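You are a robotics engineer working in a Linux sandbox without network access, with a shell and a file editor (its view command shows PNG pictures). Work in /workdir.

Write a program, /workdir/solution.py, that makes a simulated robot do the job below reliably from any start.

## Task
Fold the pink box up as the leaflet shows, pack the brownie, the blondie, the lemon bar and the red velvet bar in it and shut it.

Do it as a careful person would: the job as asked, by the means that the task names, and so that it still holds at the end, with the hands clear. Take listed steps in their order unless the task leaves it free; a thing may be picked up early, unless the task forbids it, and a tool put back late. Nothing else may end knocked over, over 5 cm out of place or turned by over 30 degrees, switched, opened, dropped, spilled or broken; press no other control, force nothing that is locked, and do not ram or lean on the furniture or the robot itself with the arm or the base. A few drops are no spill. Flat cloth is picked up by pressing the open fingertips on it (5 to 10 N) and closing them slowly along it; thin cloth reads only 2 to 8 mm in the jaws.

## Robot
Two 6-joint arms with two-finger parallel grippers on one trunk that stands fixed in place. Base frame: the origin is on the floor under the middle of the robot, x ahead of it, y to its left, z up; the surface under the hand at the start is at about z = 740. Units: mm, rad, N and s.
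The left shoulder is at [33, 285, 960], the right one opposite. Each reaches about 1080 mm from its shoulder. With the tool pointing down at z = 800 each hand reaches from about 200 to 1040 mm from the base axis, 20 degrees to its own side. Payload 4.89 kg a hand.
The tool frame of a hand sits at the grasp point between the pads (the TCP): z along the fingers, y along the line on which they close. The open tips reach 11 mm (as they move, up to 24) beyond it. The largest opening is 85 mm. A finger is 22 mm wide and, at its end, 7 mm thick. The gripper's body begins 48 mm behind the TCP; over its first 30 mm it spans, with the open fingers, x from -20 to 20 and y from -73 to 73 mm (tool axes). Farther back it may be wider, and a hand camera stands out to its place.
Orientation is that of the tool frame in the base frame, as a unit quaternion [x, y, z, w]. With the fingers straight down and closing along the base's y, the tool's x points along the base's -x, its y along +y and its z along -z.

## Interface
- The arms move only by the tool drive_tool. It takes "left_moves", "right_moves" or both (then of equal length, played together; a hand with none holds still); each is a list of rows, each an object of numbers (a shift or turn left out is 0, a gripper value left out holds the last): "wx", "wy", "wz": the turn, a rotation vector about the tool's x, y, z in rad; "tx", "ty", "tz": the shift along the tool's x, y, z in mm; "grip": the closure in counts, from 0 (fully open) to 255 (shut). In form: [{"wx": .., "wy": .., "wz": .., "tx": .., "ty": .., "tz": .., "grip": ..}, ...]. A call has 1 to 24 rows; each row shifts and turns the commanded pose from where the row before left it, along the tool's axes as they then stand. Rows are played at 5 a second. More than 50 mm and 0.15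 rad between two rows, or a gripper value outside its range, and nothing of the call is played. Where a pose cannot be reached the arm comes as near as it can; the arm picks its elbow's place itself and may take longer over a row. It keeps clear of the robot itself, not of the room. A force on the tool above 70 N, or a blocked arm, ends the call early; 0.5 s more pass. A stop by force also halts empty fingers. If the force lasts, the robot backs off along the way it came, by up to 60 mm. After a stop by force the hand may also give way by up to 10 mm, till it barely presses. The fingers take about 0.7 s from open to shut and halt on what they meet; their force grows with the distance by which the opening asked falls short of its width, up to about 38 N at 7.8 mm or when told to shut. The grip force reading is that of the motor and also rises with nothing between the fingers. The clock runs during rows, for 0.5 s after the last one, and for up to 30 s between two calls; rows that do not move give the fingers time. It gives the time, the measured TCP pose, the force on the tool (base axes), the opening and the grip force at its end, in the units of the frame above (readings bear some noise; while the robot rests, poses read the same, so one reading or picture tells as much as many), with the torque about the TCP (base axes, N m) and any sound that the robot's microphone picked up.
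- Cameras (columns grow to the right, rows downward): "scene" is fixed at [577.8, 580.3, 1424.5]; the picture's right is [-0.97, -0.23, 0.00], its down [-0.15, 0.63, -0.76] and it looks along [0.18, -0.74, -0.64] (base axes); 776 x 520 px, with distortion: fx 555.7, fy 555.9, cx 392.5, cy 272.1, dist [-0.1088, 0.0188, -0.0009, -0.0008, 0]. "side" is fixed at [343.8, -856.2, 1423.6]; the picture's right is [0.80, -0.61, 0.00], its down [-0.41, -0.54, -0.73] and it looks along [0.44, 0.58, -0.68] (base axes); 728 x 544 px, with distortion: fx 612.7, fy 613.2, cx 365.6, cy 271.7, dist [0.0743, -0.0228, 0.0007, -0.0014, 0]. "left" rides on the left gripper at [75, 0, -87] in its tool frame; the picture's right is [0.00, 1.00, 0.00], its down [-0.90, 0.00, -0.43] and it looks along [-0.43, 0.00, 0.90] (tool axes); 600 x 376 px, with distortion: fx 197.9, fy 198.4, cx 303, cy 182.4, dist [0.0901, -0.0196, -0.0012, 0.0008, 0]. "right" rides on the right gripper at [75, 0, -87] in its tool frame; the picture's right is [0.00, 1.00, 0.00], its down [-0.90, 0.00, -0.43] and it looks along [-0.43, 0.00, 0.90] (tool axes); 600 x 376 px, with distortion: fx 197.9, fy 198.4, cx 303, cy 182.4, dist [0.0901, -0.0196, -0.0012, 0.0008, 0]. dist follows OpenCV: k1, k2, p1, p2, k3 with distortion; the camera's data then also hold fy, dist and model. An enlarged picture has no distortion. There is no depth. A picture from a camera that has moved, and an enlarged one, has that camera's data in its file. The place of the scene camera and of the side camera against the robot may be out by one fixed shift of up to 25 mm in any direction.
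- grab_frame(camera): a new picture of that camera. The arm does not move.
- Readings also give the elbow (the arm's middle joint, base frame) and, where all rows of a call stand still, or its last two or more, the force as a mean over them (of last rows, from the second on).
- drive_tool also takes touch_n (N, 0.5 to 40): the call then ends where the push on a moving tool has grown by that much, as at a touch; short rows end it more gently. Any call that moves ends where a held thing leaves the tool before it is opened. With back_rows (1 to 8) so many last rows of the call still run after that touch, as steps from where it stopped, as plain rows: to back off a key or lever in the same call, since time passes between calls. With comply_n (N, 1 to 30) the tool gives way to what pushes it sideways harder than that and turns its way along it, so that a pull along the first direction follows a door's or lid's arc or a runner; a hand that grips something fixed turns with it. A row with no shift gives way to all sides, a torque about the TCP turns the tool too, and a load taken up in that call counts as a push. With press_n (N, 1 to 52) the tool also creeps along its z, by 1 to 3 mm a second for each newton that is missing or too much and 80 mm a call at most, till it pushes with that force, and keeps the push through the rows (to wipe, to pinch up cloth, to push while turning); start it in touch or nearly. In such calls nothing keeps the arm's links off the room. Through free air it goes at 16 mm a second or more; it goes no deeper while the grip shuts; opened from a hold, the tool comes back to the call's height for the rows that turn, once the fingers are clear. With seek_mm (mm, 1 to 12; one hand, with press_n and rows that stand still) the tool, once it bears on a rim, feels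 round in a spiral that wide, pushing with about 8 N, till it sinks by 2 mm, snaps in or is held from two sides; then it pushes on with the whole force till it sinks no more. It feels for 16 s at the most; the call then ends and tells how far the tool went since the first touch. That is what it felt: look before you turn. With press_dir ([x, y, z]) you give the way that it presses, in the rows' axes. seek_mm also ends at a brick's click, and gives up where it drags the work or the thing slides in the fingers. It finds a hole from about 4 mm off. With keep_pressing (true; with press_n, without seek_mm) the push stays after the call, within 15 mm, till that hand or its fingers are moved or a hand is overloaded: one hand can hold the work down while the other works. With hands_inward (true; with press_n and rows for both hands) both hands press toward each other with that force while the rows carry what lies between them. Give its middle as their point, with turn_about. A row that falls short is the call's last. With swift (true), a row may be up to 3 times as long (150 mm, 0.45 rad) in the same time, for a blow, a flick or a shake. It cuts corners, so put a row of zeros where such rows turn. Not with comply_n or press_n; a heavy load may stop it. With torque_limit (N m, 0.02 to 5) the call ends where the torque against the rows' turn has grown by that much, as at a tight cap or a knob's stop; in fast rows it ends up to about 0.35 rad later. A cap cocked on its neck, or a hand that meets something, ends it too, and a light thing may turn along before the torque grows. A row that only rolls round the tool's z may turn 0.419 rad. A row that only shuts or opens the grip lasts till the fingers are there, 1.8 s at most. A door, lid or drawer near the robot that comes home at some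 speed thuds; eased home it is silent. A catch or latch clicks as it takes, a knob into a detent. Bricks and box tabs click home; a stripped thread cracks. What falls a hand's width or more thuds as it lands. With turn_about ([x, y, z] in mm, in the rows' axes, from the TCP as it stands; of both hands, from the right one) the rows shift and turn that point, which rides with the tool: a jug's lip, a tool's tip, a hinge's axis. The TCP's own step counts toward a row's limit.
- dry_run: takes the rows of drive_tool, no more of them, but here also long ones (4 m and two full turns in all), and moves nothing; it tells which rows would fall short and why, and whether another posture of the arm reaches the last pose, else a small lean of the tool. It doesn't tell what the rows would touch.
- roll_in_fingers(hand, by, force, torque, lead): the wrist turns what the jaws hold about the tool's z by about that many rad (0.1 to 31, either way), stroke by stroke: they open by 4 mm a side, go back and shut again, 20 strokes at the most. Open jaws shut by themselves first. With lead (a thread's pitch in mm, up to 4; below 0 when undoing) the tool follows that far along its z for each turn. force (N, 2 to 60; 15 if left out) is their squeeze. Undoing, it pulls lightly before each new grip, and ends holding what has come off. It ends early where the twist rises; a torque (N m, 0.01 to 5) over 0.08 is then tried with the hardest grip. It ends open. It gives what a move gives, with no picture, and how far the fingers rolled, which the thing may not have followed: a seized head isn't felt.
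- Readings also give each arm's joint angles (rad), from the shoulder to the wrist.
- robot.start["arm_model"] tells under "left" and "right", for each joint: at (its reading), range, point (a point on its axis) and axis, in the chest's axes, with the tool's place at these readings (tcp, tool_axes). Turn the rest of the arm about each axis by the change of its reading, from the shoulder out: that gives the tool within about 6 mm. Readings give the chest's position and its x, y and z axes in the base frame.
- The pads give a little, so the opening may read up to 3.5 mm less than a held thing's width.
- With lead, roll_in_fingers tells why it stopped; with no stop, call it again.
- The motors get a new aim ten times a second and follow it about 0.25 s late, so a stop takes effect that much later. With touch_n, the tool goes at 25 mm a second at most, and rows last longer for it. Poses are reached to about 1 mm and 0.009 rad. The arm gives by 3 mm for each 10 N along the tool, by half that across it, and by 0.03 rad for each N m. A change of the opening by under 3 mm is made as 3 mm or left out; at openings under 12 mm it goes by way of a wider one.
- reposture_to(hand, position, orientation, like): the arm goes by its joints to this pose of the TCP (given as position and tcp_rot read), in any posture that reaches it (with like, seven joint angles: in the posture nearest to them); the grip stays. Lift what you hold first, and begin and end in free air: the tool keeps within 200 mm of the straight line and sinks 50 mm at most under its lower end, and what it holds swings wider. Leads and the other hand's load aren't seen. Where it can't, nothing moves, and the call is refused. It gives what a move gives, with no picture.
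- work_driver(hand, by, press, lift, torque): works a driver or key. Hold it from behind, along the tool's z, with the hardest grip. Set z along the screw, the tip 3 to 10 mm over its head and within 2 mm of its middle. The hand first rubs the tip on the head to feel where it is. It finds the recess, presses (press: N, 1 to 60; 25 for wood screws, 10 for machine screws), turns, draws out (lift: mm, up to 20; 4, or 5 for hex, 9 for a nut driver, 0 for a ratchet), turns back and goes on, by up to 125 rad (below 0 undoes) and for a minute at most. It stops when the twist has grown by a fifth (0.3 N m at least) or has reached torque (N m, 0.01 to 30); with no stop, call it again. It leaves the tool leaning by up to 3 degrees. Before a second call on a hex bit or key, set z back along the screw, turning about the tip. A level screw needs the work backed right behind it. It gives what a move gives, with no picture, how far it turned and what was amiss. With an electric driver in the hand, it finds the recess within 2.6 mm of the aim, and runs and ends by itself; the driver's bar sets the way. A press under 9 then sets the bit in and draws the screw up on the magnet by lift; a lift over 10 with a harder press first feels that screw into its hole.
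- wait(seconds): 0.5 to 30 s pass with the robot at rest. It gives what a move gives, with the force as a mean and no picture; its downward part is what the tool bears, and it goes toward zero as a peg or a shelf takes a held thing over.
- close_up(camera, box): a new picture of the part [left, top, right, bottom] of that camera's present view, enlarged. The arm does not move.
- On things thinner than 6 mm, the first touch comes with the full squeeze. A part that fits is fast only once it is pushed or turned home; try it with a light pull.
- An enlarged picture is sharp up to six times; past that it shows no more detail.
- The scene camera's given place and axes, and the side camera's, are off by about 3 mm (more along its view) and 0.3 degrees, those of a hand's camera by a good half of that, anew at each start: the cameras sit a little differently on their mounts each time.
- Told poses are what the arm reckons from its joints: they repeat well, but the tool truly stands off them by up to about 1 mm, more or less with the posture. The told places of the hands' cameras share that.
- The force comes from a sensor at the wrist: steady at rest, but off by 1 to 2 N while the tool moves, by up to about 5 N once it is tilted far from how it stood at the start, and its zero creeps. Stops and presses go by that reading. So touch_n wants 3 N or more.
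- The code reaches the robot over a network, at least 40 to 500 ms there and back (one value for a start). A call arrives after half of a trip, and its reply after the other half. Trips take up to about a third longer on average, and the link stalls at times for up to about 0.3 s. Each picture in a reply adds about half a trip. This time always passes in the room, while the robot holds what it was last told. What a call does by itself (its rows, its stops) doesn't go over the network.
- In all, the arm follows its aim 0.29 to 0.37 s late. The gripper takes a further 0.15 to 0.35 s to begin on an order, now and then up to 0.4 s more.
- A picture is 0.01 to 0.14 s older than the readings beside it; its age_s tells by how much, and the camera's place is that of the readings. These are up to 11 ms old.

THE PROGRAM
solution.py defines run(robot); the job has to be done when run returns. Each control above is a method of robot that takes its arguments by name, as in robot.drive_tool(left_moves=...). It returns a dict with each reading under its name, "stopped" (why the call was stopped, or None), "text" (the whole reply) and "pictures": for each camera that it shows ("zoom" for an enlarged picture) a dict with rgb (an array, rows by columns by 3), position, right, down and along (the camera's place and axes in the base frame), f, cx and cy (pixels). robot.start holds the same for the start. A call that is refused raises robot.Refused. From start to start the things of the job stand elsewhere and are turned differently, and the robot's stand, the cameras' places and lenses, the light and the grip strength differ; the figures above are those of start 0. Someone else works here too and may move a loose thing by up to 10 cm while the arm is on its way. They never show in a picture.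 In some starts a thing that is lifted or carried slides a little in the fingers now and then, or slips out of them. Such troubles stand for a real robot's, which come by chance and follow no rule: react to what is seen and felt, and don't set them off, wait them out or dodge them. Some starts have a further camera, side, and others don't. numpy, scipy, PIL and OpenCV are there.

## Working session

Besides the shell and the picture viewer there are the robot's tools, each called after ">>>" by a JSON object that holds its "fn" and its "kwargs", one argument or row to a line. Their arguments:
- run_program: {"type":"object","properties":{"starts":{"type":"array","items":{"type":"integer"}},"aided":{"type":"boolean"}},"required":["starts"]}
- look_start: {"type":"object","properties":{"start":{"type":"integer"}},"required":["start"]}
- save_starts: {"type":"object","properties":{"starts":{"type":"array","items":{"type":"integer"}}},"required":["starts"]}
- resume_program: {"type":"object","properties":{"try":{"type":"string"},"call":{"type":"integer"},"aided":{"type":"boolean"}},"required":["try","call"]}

Start 0 reads:
time: 0.0
left_position: [527.5, 190.2, 1054.3]
left_tcp_rot: [0.0, 1.0, 0.0, 0.0]
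left_ft_force: [0.0, 0.0, 0.0]
left_ft_torque: [0.0, 0.0, 0.0]
left_width: 85.2
left_grip_force: 0.0
left_joint angles: [0.197, 0.051, 0.0, 1.747, 1.798, 1.571, 0.197]
left_elbow: [80.2, 409.1, 1384.0]
right_position: [688.2, -346.0, 1012.1]
right_tcp_rot: [0.0, 1.0, 0.0, 0.0]
right_ft_force: [0.0, 0.0, 0.0]
right_ft_torque: [0.0, 0.0, 0.0]
right_width: 85.2
right_grip_force: 0.0
right_joint angles: [-0.096, 0.339, 0.0, 1.508, 1.848, 1.571, -0.096]
right_elbow: [201.0, -427.1, 1361.0]
chest position: [-0.0, -0.1, 960.0]
chest axes: [[1.0, -0.0004, 0.0], [0.0004, 1.0, 0.0], [0.0, 0.0, 1.0]]
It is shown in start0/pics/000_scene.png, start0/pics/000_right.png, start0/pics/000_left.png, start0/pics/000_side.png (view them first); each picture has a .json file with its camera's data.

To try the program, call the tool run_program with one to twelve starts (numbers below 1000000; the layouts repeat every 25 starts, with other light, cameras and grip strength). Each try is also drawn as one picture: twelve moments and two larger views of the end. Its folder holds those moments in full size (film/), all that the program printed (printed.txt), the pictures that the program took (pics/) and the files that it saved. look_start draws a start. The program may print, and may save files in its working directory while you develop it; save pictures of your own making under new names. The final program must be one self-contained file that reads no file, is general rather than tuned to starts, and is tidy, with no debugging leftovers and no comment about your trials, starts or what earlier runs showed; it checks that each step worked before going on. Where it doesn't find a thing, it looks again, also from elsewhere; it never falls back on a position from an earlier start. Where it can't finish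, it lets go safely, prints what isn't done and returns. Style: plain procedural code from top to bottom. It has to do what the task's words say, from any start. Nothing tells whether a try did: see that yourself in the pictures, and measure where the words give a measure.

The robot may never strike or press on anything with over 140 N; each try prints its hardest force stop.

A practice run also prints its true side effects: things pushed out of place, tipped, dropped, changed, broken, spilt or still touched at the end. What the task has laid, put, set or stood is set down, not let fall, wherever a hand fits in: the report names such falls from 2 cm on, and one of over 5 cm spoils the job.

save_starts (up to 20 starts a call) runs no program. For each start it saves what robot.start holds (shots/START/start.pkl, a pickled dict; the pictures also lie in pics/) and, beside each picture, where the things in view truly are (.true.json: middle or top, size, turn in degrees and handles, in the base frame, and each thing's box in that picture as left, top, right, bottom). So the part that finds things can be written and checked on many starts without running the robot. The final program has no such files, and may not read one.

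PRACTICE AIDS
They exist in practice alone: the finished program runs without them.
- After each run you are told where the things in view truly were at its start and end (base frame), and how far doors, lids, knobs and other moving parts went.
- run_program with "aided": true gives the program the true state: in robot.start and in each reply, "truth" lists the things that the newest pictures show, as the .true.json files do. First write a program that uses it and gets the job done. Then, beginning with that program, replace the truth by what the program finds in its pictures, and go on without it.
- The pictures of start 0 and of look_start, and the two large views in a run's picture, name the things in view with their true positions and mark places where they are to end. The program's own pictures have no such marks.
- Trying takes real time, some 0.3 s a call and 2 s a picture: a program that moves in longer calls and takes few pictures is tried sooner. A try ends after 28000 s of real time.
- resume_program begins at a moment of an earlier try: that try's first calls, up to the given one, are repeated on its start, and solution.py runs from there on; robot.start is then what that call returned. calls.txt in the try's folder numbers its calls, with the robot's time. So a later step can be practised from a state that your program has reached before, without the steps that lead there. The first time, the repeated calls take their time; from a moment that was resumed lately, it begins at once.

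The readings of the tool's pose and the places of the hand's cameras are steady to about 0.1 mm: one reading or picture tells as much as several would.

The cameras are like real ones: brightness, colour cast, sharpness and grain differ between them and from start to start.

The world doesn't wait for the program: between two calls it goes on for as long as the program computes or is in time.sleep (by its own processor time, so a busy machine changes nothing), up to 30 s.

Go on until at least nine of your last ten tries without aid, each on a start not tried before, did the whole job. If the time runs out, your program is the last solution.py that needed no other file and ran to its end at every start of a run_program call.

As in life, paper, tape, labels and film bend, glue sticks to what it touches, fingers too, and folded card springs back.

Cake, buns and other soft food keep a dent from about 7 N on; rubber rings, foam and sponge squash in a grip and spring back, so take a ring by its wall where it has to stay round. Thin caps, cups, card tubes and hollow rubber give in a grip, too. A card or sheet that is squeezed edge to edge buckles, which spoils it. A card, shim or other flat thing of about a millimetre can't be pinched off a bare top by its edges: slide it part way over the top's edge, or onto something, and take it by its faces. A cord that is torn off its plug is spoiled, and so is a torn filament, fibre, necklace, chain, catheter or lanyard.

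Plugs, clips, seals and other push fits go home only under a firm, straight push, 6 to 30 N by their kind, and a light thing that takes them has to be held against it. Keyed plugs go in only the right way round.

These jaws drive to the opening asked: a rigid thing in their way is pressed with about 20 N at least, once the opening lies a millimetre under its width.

```bash
cd /workdir; ls -laR . | head -50; cat start0/pics/*.json; nproc; free -g; python3 -c "import cv2, scipy, numpy; print(cv2.__version__, scipy.__version__, numpy.__version__)"; pip list 2>/dev/null
```

```text
.:
total 16
drwxr-xr-x  4 agent agent 4096 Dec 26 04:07 .
drwxr-xr-x 22 root  root  4096 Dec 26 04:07 ..
drwxr-xr-x  2 agent agent 4096 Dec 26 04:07 pics
drwxr-xr-x  3 agent agent 4096 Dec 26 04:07 start0

./pics:
total 8
drwxr-xr-x 2 agent agent 4096 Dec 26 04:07 .
drwxr-xr-x 4 agent agent 4096 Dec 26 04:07 ..

./start0:
total 12
drwxr-xr-x 3 agent agent 4096 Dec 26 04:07 .
drwxr-xr-x 4 agent agent 4096 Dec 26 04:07 ..
drwxr-xr-x 2 agent agent 4096 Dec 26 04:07 pics

./start0/pics:
total 1616
drwxr-xr-x 2 agent agent   4096 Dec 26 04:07 .
drwxr-xr-x 3 agent agent   4096 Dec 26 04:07 ..
-rw-r--r-- 1 agent agent    269 Jan  1  1970 000_left.json
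-rw-r--r-- 1 agent agent 296930 Jan  1  1970 000_left.png
-rw-r--r-- 1 agent agent    273 Jan  1  1970 000_right.json
-rw-r--r-- 1 agent agent 301346 Jan  1  1970 000_right.png
-rw-r--r-- 1 agent agent    276 Jan  1  1970 000_scene.json
-rw-r--r-- 1 agent agent 529152 Jan  1  1970 000_scene.png
-rw-r--r-- 1 agent agent    275 Jan  1  1970 000_side.json
-rw-r--r-- 1 agent agent 494616 Jan  1  1970 000_side.png
{"position": [452.9, 190.1, 1142.3], "right": [-0.0001, 1.0, 0.0], "down": [0.9029, 0.0002, 0.4299], "along": [0.4299, 0.0001, -0.9029], "f": 197.9, "cx": 303.0, "cy": 182.4, "fy": 198.4, "dist": [0.0901, -0.0196, -0.0012, 0.0008, 0], "model": "radial", "age_s": 0.036}{"position": [612.6, -345.9, 1098.5], "right": [-0.0004, 1.0, 0.0002], "down": [0.9026, 0.0003, 0.4306], "along": [0.4306, 0.0003, -0.9026], "f": 197.9, "cx": 303.0, "cy": 182.4, "fy": 198.4, "dist": [0.0901, -0.0196, -0.0012, 0.0008, 0], "model": "radial", "age_s": 0.047}{"position": [577.8, 580.3, 1424.5], "right": [-0.9726, -0.2325, 0.0], "down": [-0.1498, 0.6265, -0.7649], "along": [0.1779, -0.744, -0.6441], "f": 555.7, "cx": 392.5, "cy": 272.1, "fy": 555.9, "dist": [-0.1088, 0.0188, -0.0009, -0.0008, 0], "model": "radial", "age_s": 0.094}{"position": [343.8, -856.2, 1423.6], "right": [0.7957, -0.6057, 0.0], "down": [-0.4125, -0.542, -0.7322], "along": [0.4435, 0.5826, -0.6811], "f": 612.7, "cx": 365.6, "cy": 271.7, "fy": 613.2, "dist": [0.0743, -0.0228, 0.0007, -0.0014, 0], "model": "radial", "age_s": 0.112}2
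               total        used        free      shared  buff/cache   available
Mem:               3           0           3           0           0           3
Swap:              0           0           0
4.12.0 1.16.1 2.3.5
```

View /workdir/start0/pics/000_scene.png

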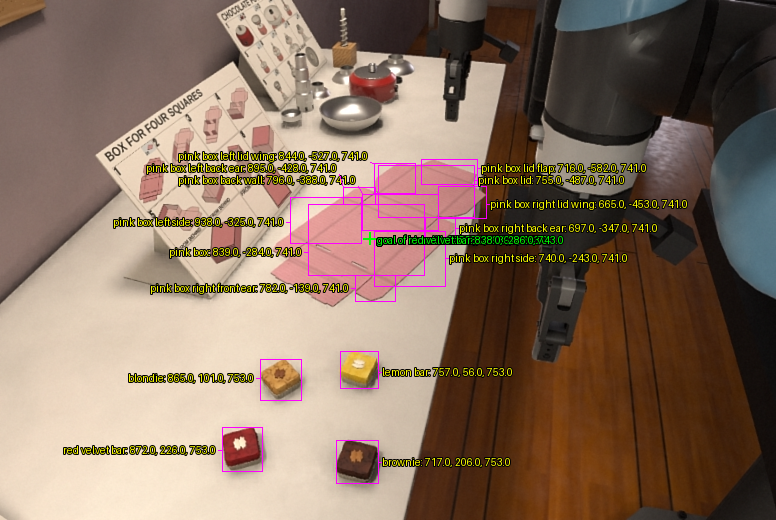

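View /workdir/start0/pics/000_right.png

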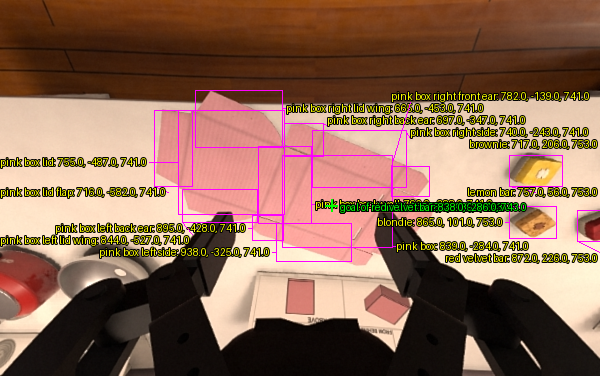

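View /workdir/start0/pics/000_left.png

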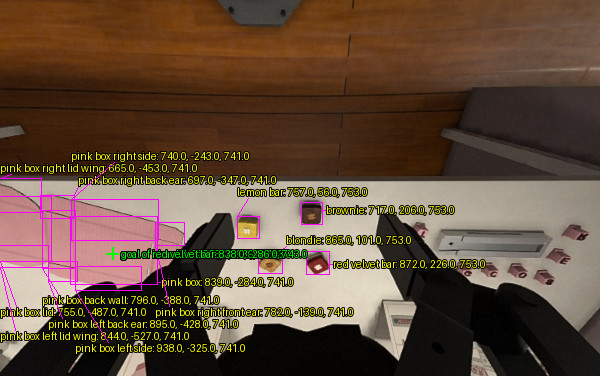

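View /workdir/start0/pics/000_side.png

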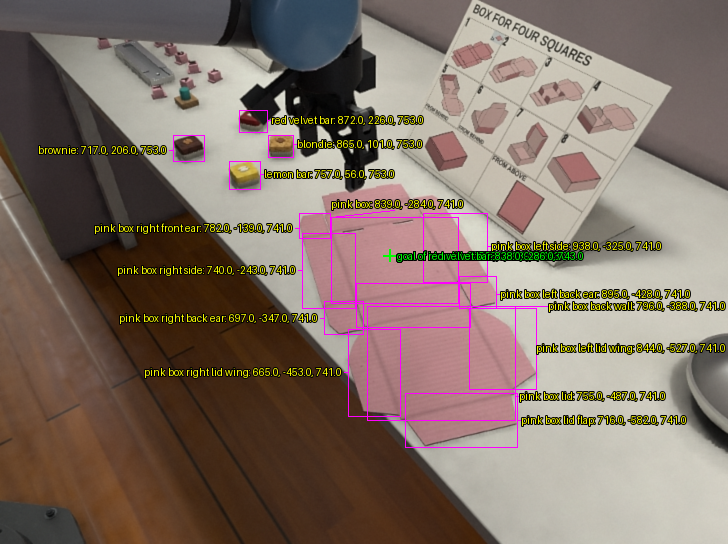

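>>> {"fn": "save_starts", "kwargs": {
  "starts": [0,1,2,3,4,5,6,7,8,9,10,11,12]
}}

```text
shots/0: start.pkl, pics/000_scene.true.json, pics/000_right.true.json, pics/000_left.true.json, pics/000_side.true.json
shots/1: start.pkl, pics/000_scene.true.json, pics/000_right.true.json, pics/000_left.true.json, pics/000_side.true.json
shots/2: start.pkl, pics/000_scene.true.json, pics/000_right.true.json, pics/000_left.true.json, pics/000_side.true.json
shots/3: start.pkl, pics/000_scene.true.json, pics/000_right.true.json, pics/000_left.true.json, pics/000_side.true.json
shots/4: start.pkl, pics/000_scene.true.json, pics/000_right.true.json, pics/000_left.true.json, pics/000_side.true.json
shots/5: start.pkl, pics/000_scene.true.json, pics/000_right.true.json, pics/000_left.true.json, pics/000_side.true.json
shots/6: start.pkl, pics/000_scene.true.json, pics/000_right.true.json, pics/000_left.true.json, pics/000_side.true.json
shots/7: start.pkl, pics/000_scene.true.json, pics/000_right.true.json, pics/000_left.true.json, pics/000_side.true.json
shots/8: start.pkl, pics/000_scene.true.json, pics/000_right.true.json, pics/000_left.true.json, pics/000_side.true.json
shots/9: start.pkl, pics/000_scene.true.json, pics/000_right.true.json, pics/000_left.true.json, pics/000_side.true.json
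shots/10: start.pkl, pics/000_scene.true.json, pics/000_right.true.json, pics/000_left.true.json, pics/000_side.true.json
shots/11: start.pkl, pics/000_scene.true.json, pics/000_right.true.json, pics/000_left.true.json, pics/000_side.true.json
shots/12: start.pkl, pics/000_scene.true.json, pics/000_right.true.json, pics/000_left.true.json, pics/000_side.true.json
```

```bash
cd /workdir; cat > solution.py <<'E'
import numpy as np, pickle
def run(robot):
    print(robot.start['text'])
    print(robot.start.keys())
    for k,v in robot.start.items():
        if k not in('pictures','text'): print(k,v)
    r=robot.close_up(camera='side',box=[400,0,680,250])
    print(r['text'])
    r=robot.close_up(camera='side',box=[430,30,560,130])
    r=robot.close_up(camera='side',box=[520,55,660,160])
    r=robot.close_up(camera='side',box=[410,70,530,180])
    r=robot.close_up(camera='side',box=[490,110,630,240])
    r=robot.close_up(camera='side',box=[280,170,560,460])
    r=robot.close_up(camera='side',box=[290,170,470,270])
    r=robot.close_up(camera='scene',box=[260,150,500,320])
    print([m for m in dir(robot)])
E
```

```text
(no output)
```

>>> {"fn": "run_program", "kwargs": {
  "starts": [0],
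  "aided": true
}}

```text
start 0: the program ran to its end; ended at 5 s after 8 calls; force stops 0; side effects: none; picture: runs/002_start0/film.png
truly, at the start (base frame, mm): pink box middle [839.0, -284.0, 741.0], turned 158.0 degrees; brownie middle [717.0, 206.0, 753.0], turned 89.0 degrees; pink box inside top [838.0, -286.0, 743.0], turned 158.0 degrees; blondie middle [865.0, 101.0, 753.0], turned 54.0 degrees; lemon bar middle [757.0, 56.0, 753.0], turned 82.0 degrees; red velvet bar middle [872.0, 226.0, 753.0], turned -148.0 degrees; pink box right back ear middle [697.0, -347.0, 741.0], turned to 0.0 degrees (shut 90.0, open 0.0); pink box right lid wing middle [665.0, -453.0, 741.0], turned to 0.0 degrees (shut 90.0, open 0.0); pink box right side middle [740.0, -243.0, 741.0], turned to 0.0 degrees (shut 90.0, open 0.0); pink box back wall middle [796.0, -388.0, 741.0], turned to -0.0 degrees (shut 90.0, open 0.0); pink box lid middle [755.0, -487.0, 741.0], turned to 0.0 degrees (shut 90.0, open 0.0); pink box left back ear middle [895.0, -428.0, 741.0], turned to 0.0 degrees (shut 90.0, open 0.0); pink box right front ear middle [782.0, -139.0, 741.0], turned to -0.0 degrees (shut 90.0, open 0.0); pink box lid flap middle [716.0, -582.0, 741.0], turned to 0.0 degrees (shut 90.0, open 0.0); pink box left lid wing middle [844.0, -527.0, 741.0], turned to 0.0 degrees (shut 90.0, open 0.0); pink box left side middle [938.0, -325.0, 741.0], turned to 0.0 degrees (shut 90.0, open 0.0)
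truly, at the end (base frame, mm): pink box middle [839.0, -284.0, 741.0], turned 158.0 degrees; brownie middle [717.0, 206.0, 753.0], turned 89.0 degrees; pink box inside top [838.0, -286.0, 743.0], turned 158.0 degrees; blondie middle [865.0, 101.0, 753.0], turned 54.0 degrees; lemon bar middle [757.0, 56.0, 753.0], turned 82.0 degrees; red velvet bar middle [872.0, 226.0, 753.0], turned -148.0 degrees; pink box right back ear middle [697.0, -347.0, 741.0], turned to 0.0 degrees (shut 90.0, open 0.0); pink box right lid wing middle [665.0, -453.0, 741.0], turned to 0.0 degrees (shut 90.0, open 0.0); pink box right side middle [740.0, -243.0, 741.0], turned to 0.0 degrees (shut 90.0, open 0.0); pink box back wall middle [796.0, -388.0, 741.0], turned to -0.0 degrees (shut 90.0, open 0.0); pink box lid middle [755.0, -487.0, 741.0], turned to 0.0 degrees (shut 90.0, open 0.0); pink box left back ear middle [895.0, -428.0, 741.0], turned to 0.0 degrees (shut 90.0, open 0.0); pink box right front ear middle [782.0, -139.0, 741.0], turned to -0.0 degrees (shut 90.0, open 0.0); pink box lid flap middle [716.0, -582.0, 741.0], turned to 0.0 degrees (shut 90.0, open 0.0); pink box left lid wing middle [844.0, -527.0, 741.0], turned to 0.0 degrees (shut 90.0, open 0.0); pink box left side middle [938.0, -325.0, 741.0], turned to 0.0 degrees (shut 90.0, open 0.0)
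truly, parts that move: pink box right back ear turns from 90 (shut) to 0 (open) degrees: 0 at the start, 0 to 0 on the way, 0 at the end; pink box right lid wing turns from 90 (shut) to 0 (open) degrees: 0 at the start, 0 to 0 on the way, 0 at the end; pink box right side turns from 90 (shut) to 0 (open) degrees: 0 at the start, 0 to 0 on the way, 0 at the end; pink box back wall turns from 90 (shut) to 0 (open) degrees: -0 at the start, -0 to -0 on the way, -0 at the end; pink box lid turns from 90 (shut) to 0 (open) degrees: 0 at the start, 0 to 0 on the way, 0 at the end; pink box left back ear turns from 90 (shut) to 0 (open) degrees: 0 at the start, 0 to 0 on the way, 0 at the end; pink box right front ear turns from 90 (shut) to 0 (open) degrees: -0 at the start, -0 to -0 on the way, -0 at the end; pink box lid flap turns from 90 (shut) to 0 (open) degrees: 0 at the start, 0 to 0 on the way, 0 at the end
s': 'turns', 'axis': [-0.93, 0.38, 0.0], 'pivot': [724.0, -562.0, 741.0], 'now': 0.0, 'shut_open': [90.0, 0.0]}, {'name': 'pink box left lid wing', 'centre': [844.0, -527.0, 741.0], 'handles': [[853.0, -543.0, 741.0]], 'moves': 'turns', 'axis': [-0.38, -0.93, 0.0], 'pivot': [827.0, -516.0, 741.0], 'now': 0.0, 'shut_open': [90.0, 0.0]}, {'name': 'pink box left side', 'centre': [938.0, -325.0, 741.0], 'moves': 'turns', 'axis': [-0.38, -0.93, 0.0], 'pivot': [914.0, -315.0, 741.0], 'now': 0.0, 'shut_open': [90.0, 0.0]}]
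arm_model {'left': {'at': [0.1967, 0.05009, 0.0, 1.74707, 1.79717, 1.57097, 0.19635], 'range': [[-2.96706, 2.96706], [-1.65806, 1.95477], [0.0, 0.0], [0.03491, 2.86234], [-1.15192, 4.76475], [-2.96706, 2.96706], [-3.05433, 3.05433]], 'point': [[60.0, 420.0, 0.0], [33.0, 284.7, 0.0], [33.0, 284.7, 0.0], [79.5, 409.0, 424.5], [454.2, 334.3, 336.5], [429.3, 209.7, 336.5], [527.4, 190.2, 236.5]], 'axis': [[0.0, 0.0, -1.0], [0.1955, 0.9807, 0.0], [0.0, 0.0, 0.0], [0.1955, 0.9807, 0.0], [-0.1955, -0.9807, 0.0], [0.9807, -0.1955, -0.0001], [0.0001, -0.0001, 1.0]], 'slides': [False, False, False, False, False, False, False], 'tcp': [527.4, 190.2, 94.4], 'tool_axes': [[-1.0, 0.0004, 0.0001], [0.0004, 1.0, 0.0001], [-0.0001, 0.0001, -1.0]]}, 'right': {'at': [-0.09599, 0.33824, 0.0, 1.50884, 1.84761, 1.5708, -0.09582], 'range': [[-2.96706, 2.96706], [-1.65806, 1.95477], [0.0, 0.0], [0.03491, 2.86234], [-1.15192, 4.76475], [-2.96706, 2.96706], [-3.05433, 3.05433]], 'point': [[60.0, -420.0, 0.0], [73.2, -282.6, 0.0], [73.2, -282.6, 0.0], [201.1, -426.5, 400.9], [576.5, -462.7, 294.0], [588.6, -336.2, 294.0], [688.2, -345.8, 194.1]], 'axis': [[0.0, 0.0, 1.0], [0.0958, 0.9954, 0.0], [0.0, 0.0, 0.0], [0.0958, 0.9954, 0.0], [-0.0958, -0.9954, 0.0], [-0.9954, 0.0958, -0.0007], [0.0007, 0.0, -1.0]], 'slides': [False, False, False, False, False, False, False], 'tcp': [688.3, -345.8, 52.0], 'tool_axes': [[-1.0, 0.0001, -0.0007], [0.0001, 1.0, 0.0], [0.0007, 0.0, -1.0]]}}
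2.20 times; it has an f, cx and cy of its own
['Refused', '__class__', '__delattr__', '__dict__', '__dir__', '__doc__', '__eq__', '__firstlineno__', '__format__', '__ge__', '__getattr__', '__getattribute__', '__getstate__', '__gt__', '__hash__', '__init__', '__init_subclass__', '__le__', '__lt__', '__module__', '__ne__', '__new__', '__reduce__', '__reduce_ex__', '__repr__', '__setattr__', '__sizeof__', '__static_attributes__', '__str__', '__subclasshook__', '__weakref__', '_answer', '_n', 'start']
```

```bash
cd /workdir; ls -R runs | head -60; cat runs/002_start0/printed.txt | cut -c1-9000; cat runs/002_start0/calls.txt
```

```text
runs:
002_start0

runs/002_start0:
calls.txt
film
film.png
pics
printed.txt
solution.py

runs/002_start0/film:
00_0s.png
01_0s.png
02_0s.png
03_0s.png
04_0s.png
05_0s.png
06_5s.png
07_5s.png
08_5s.png
09_5s.png
10_5s.png
11_5s.png

runs/002_start0/pics:
000_left.json
000_left.png
000_right.json
000_right.png
000_scene.json
000_scene.png
000_side.json
000_side.png
001_zoom.json
001_zoom.png
002_zoom.json
002_zoom.png
003_zoom.json
003_zoom.png
004_zoom.json
004_zoom.png
005_zoom.json
005_zoom.png
006_zoom.json
006_zoom.png
007_zoom.json
007_zoom.png
008_zoom.json
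008_zoom.png
time: 0.0
left_position: [527.5, 190.2, 1054.3]
left_tcp_rot: [0.0, 1.0, 0.0, 0.0]
left_ft_force: [0.0, 0.0, 0.0]
left_ft_torque: [0.0, 0.0, 0.0]
left_width: 85.2
left_grip_force: 0.0
left_joint angles: [0.197, 0.051, 0.0, 1.747, 1.798, 1.571, 0.197]
left_elbow: [80.2, 409.1, 1384.0]
right_position: [688.2, -346.0, 1012.1]
right_tcp_rot: [0.0, 1.0, 0.0, 0.0]
right_ft_force: [0.0, 0.0, 0.0]
right_ft_torque: [0.0, 0.0, 0.0]
right_width: 85.2
right_grip_force: 0.0
right_joint angles: [-0.096, 0.339, 0.0, 1.508, 1.848, 1.571, -0.096]
right_elbow: [201.0, -427.1, 1361.0]
chest position: [-0.0, -0.1, 960.0]
chest axes: [[1.0, -0.0004, 0.0], [0.0004, 1.0, 0.0], [0.0, 0.0, 1.0]]
dict_keys(['stopped', 'text', 'time', 'left_position', 'left_tcp_rot', 'left_ft_force', 'left_ft_torque', 'left_width', 'left_grip_force', 'left_joint angles', 'left_elbow', 'right_position', 'right_tcp_rot', 'right_ft_force', 'right_ft_torque', 'right_width', 'right_grip_force', 'right_joint angles', 'right_elbow', 'chest position', 'chest axes', 'truth', 'pictures', 'arm_model'])
stopped None
time 0.0
left_position [527.5, 190.2, 1054.3]
left_tcp_rot [0.0, 1.0, 0.0, 0.0]
left_ft_force [0.0, 0.0, 0.0]
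left_ft_torque [0.0, 0.0, 0.0]
left_width 85.2
left_grip_force 0.0
left_joint angles [0.197, 0.051, 0.0, 1.747, 1.798, 1.571, 0.197]
left_elbow [80.2, 409.1, 1384.0]
right_position [688.2, -346.0, 1012.1]
right_tcp_rot [0.0, 1.0, 0.0, 0.0]
right_ft_force [0.0, 0.0, 0.0]
right_ft_torque [0.0, 0.0, 0.0]
right_width 85.2
right_grip_force 0.0
right_joint angles [-0.096, 0.339, 0.0, 1.508, 1.848, 1.571, -0.096]
right_elbow [201.0, -427.1, 1361.0]
chest position [-0.0, -0.1, 960.0]
chest axes [[1.0, -0.0004, 0.0], [0.0004, 1.0, 0.0], [0.0, 0.0, 1.0]]
truth [{'name': 'pink box', 'centre': [839.0, -284.0, 741.0], 'size': [163.0, 173.0, 3.0], 'yaw': 158.0, 'tilt': 0, 'foot_top_z': [740.0, 743.0]}, {'name': 'brownie', 'centre': [717.0, 206.0, 753.0], 'size': [46.0, 46.0, 26.0], 'yaw': 89.0, 'tilt': 0, 'foot_top_z': [740.0, 765.0]}, {'name': 'pink box inside', 'top': [838.0, -286.0, 743.0], 'size': [136.0, 136.0], 'yaw': 158.0}, {'name': 'blondie', 'centre': [865.0, 101.0, 753.0], 'size': [46.0, 46.0, 26.0], 'yaw': 54.0, 'tilt': 0, 'foot_top_z': [740.0, 765.0]}, {'name': 'lemon bar', 'centre': [757.0, 56.0, 753.0], 'size': [46.0, 46.0, 26.0], 'yaw': 82.0, 'tilt': 0, 'foot_top_z': [740.0, 765.0]}, {'name': 'red velvet bar', 'centre': [872.0, 226.0, 753.0], 'size': [46.0, 46.0, 26.0], 'yaw': -148.0, 'tilt': 0, 'foot_top_z': [740.0, 765.0]}, {'name': 'pink box right back ear', 'centre': [697.0, -347.0, 741.0], 'handles': [[693.0, -369.0, 741.0]], 'moves': 'turns', 'axis': [-0.93, 0.38, 0.0], 'pivot': [707.0, -320.0, 741.0], 'now': 0.0, 'shut_open': [90.0, 0.0]}, {'name': 'pink box right lid wing', 'centre': [665.0, -453.0, 741.0], 'handles': [[646.0, -458.0, 741.0]], 'moves': 'turns', 'axis': [0.38, 0.93, 0.0], 'pivot': [684.0, -458.0, 741.0], 'now': 0.0, 'shut_open': [90.0, 0.0]}, {'name':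 'pink box right side', 'centre': [740.0, -243.0, 741.0], 'moves': 'turns', 'axis': [0.38, 0.93, 0.0], 'pivot': [763.0, -253.0, 741.0], 'now': 0.0, 'shut_open': [90.0, 0.0]}, {'name': 'pink box back wall', 'centre': [796.0, -388.0, 741.0], 'moves': 'turns', 'axis': [-0.93, 0.38, 0.0], 'pivot': [806.0, -364.0, 741.0], 'now': -0.0, 'shut_open': [90.0, 0.0]}, {'name': 'pink box lid', 'centre': [755.0, -487.0, 741.0], 'moves': 'turns', 'axis': [-0.93, 0.38, 0.0], 'pivot': [786.0, -411.0, 741.0], 'now': 0.0, 'shut_open': [90.0, 0.0]}, {'name': 'pink box left back ear', 'centre': [895.0, -428.0, 741.0], 'handles': [[877.0, -444.0, 741.0]], 'moves': 'turns', 'axis': [-0.93, 0.38, 0.0], 'pivot': [907.0, -402.0, 741.0], 'now': 0.0, 'shut_open': [90.0, 0.0]}, {'name': 'pink box right front ear', 'centre': [782.0, -139.0, 741.0], 'handles': [[795.0, -120.0, 741.0]], 'moves': 'turns', 'axis': [0.93, -0.38, 0.0], 'pivot': [771.0, -166.0, 741.0], 'now': -0.0, 'shut_open': [90.0, 0.0]}, {'name': 'pink box lid flap', 'centre': [716.0, -582.0, 741.0], 'handles': [[711.0, -594.0, 741.0]], 'moves': 'turns', 'axis': [-0.93, 0.38, 0.0], 'pivot': [724.0, -562.0, 741.0], 'now': 0.0, 'shut_open': [90.0, 0.0]}, {'name': 'pink box left lid wing', 'centre': [844.0, -527.0, 741.0], 'handles': [[853.0, -543.0, 741.0]], 'moves': 'turns', 'axis': [-0.38, -0.93, 0.0], 'pivot': [827.0, -516.0, 741.0], 'now': 0.0, 'shut_open': [90.0, 0.0]}, {'name': 'pink box left side', 'centre': [938.0, -325.0, 741.0], 'moves': 'turns', 'axis': [-0.38, -0.93, 0.0], 'pivot': [914.0, -315.0, 741.0], 'now': 0.0, 'shut_open': [90.0, 0.0]}]
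arm_model {'left': {'at': [0.1967, 0.05009, 0.0, 1.74707, 1.79717, 1.57097, 0.19635], 'range': [[-2.96706, 2.96706], [-1.65806, 1.95477], [0.0, 0.0], [0.03491, 2.86234], [-1.15192, 4.76475], [-2.96706, 2.96706], [-3.05433, 3.05433]], 'point': [[60.0, 420.0, 0.0], [33.0, 284.7, 0.0], [33.0, 284.7, 0.0], [79.5, 409.0, 424.5], [454.2, 334.3, 336.5], [429.3, 209.7, 336.5], [527.4, 190.2, 236.5]], 'axis': [[0.0, 0.0, -1.0], [0.1955, 0.9807, 0.0], [0.0, 0.0, 0.0], [0.1955, 0.9807, 0.0], [-0.1955, -0.9807, 0.0], [0.9807, -0.1955, -0.0001], [0.0001, -0.0001, 1.0]], 'slides': [False, False, False, False, False, False, False], 'tcp': [527.4, 190.2, 94.4], 'tool_axes': [[-1.0, 0.0004, 0.0001], [0.0004, 1.0, 0.0001], [-0.0001, 0.0001, -1.0]]}, 'right': {'at': [-0.09599, 0.33824, 0.0, 1.50884, 1.84761, 1.5708, -0.09582], 'range': [[-2.96706, 2.96706], [-1.65806, 1.95477], [0.0, 0.0], [0.03491, 2.86234], [-1.15192, 4.76475], [-2.96706, 2.96706], [-3.05433, 3.05433]], 'point': [[60.0, -420.0, 0.0], [73.2, -282.6, 0.0], [73.2, -282.6, 0.0], [201.1, -426.5, 400.9], [576.5, -462.7, 294.0], [588.6, -336.2, 294.0], [688.2, -345.8, 194.1]], 'axis': [[0.0, 0.0, 1.0], [0.0958, 0.9954, 0.0], [0.0, 0.0, 0.0], [0.0958, 0.9954, 0.0], [-0.0958, -0.9954, 0.0], [-0.9954, 0.0958, -0.0007], [0.0007, 0.0, -1.0]], 'slides': [False, False, False, False, False, False, False], 'tcp': [688.3, -345.8, 52.0], 'tool_axes': [[-1.0, 0.0001, -0.0007], [0.0001, 1.0, 0.0], [0.0007, 0.0, -1.0]]}}
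2.20 times; it has an f, cx and cy of its own
['Refused', '__class__', '__delattr__', '__dict__', '__dir__', '__doc__', '__eq__', '__firstlineno__', '__format__', '__ge__', '__getattr__', '__getattribute__', '__getstate__', '__gt__', '__hash__', '__init__', '__init_subclass__', '__le__', '__lt__', '__module__', '__ne__', '__new__', '__reduce__', '__reduce_ex__', '__repr__', '__setattr__', '__sizeof__', '__static_attributes__', '__str__', '__subclasshook__', '__weakref__', '_answer', '_n', 'start']
1 0.3 s close_up
2 1.0 s close_up
3 1.6 s close_up
4 2.2 s close_up
5 2.9 s close_up
6 3.5 s close_up
7 4.2 s close_up
8 4.8 s close_up
```

View /workdir/runs/002_start0/pics/001_zoom.png

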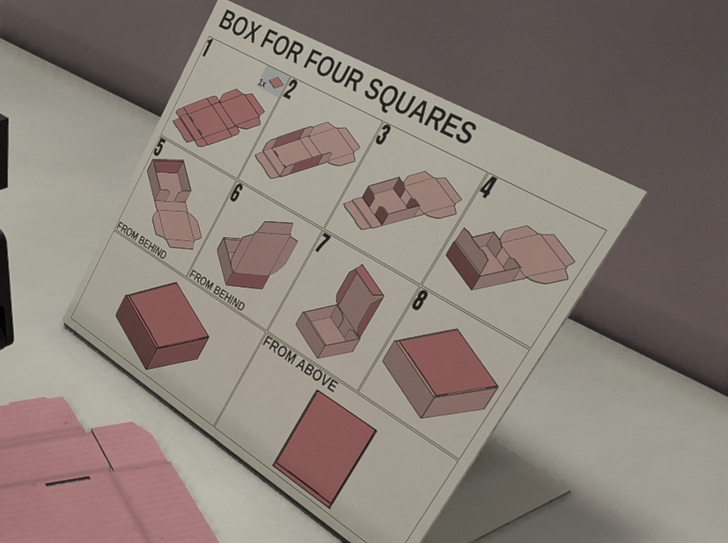

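View /workdir/runs/002_start0/pics/002_zoom.png

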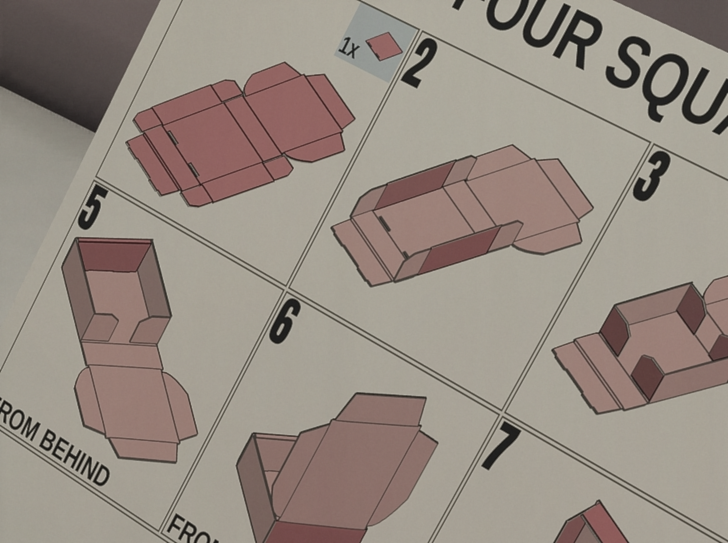

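View /workdir/runs/002_start0/pics/003_zoom.png

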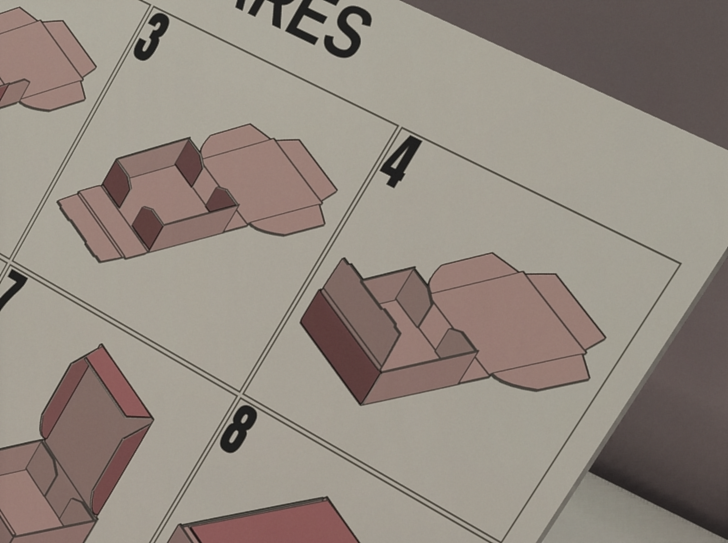

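View /workdir/runs/002_start0/pics/004_zoom.png

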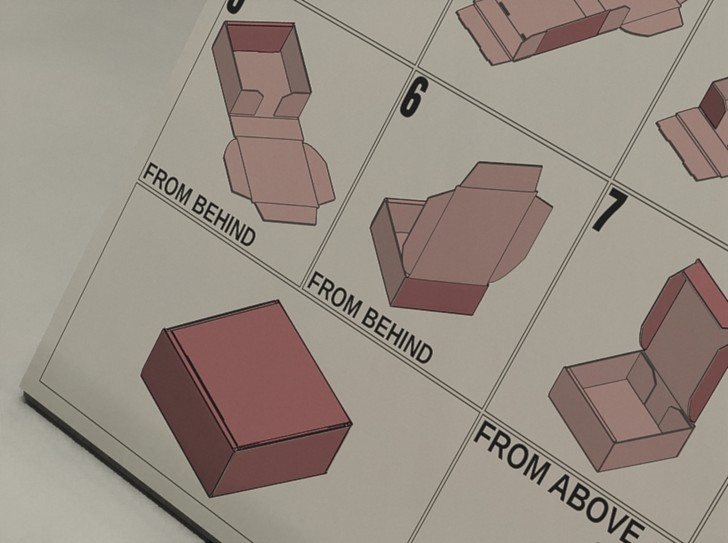

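View /workdir/runs/002_start0/pics/005_zoom.png

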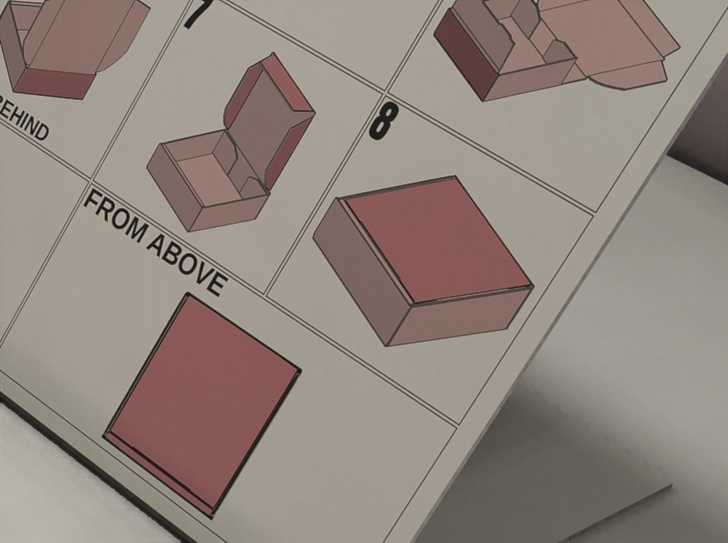

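View /workdir/runs/002_start0/pics/006_zoom.png

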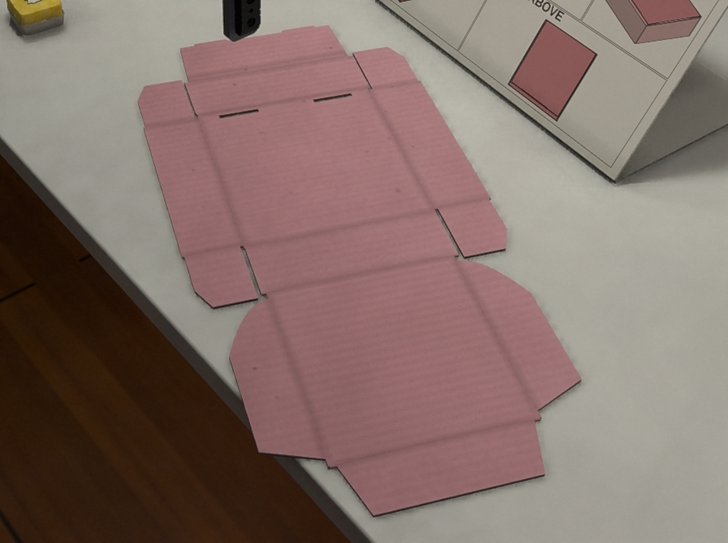

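View /workdir/runs/002_start0/pics/007_zoom.png

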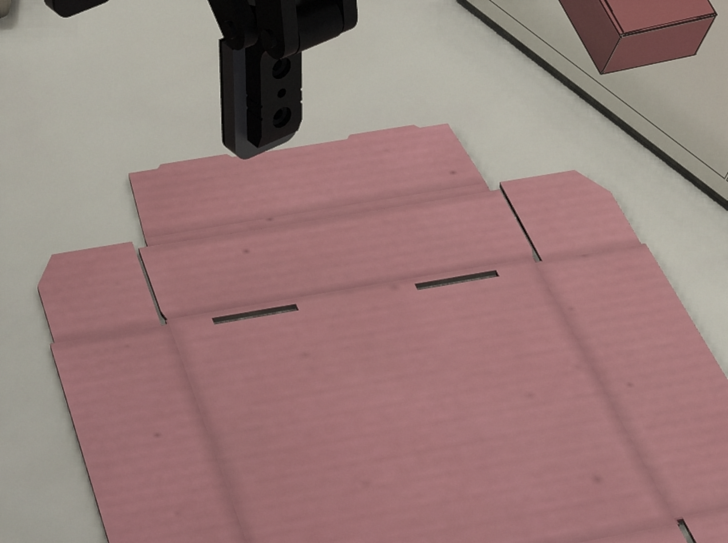

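View /workdir/runs/002_start0/pics/008_zoom.png

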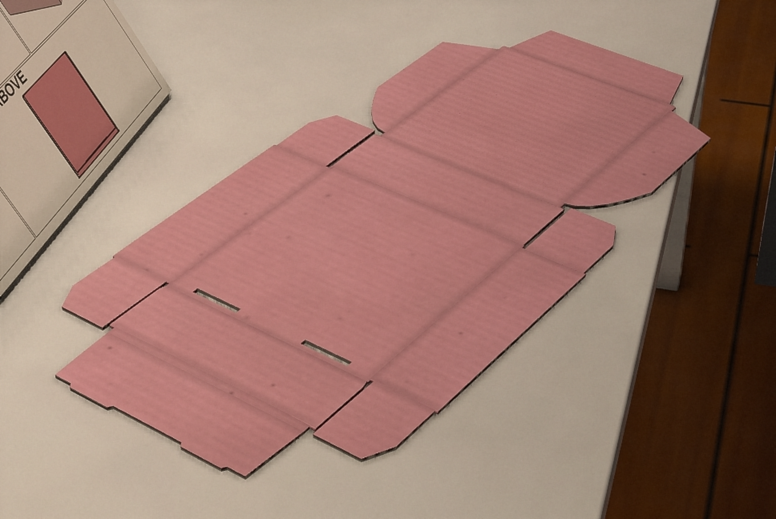

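>>> {"fn": "save_starts", "kwargs": {
  "starts": [13,14]
}}

```text
shots/13: start.pkl, pics/000_scene.true.json, pics/000_right.true.json, pics/000_left.true.json, pics/000_side.true.json
shots/14: start.pkl, pics/000_scene.true.json, pics/000_right.true.json, pics/000_left.true.json, pics/000_side.true.json
```

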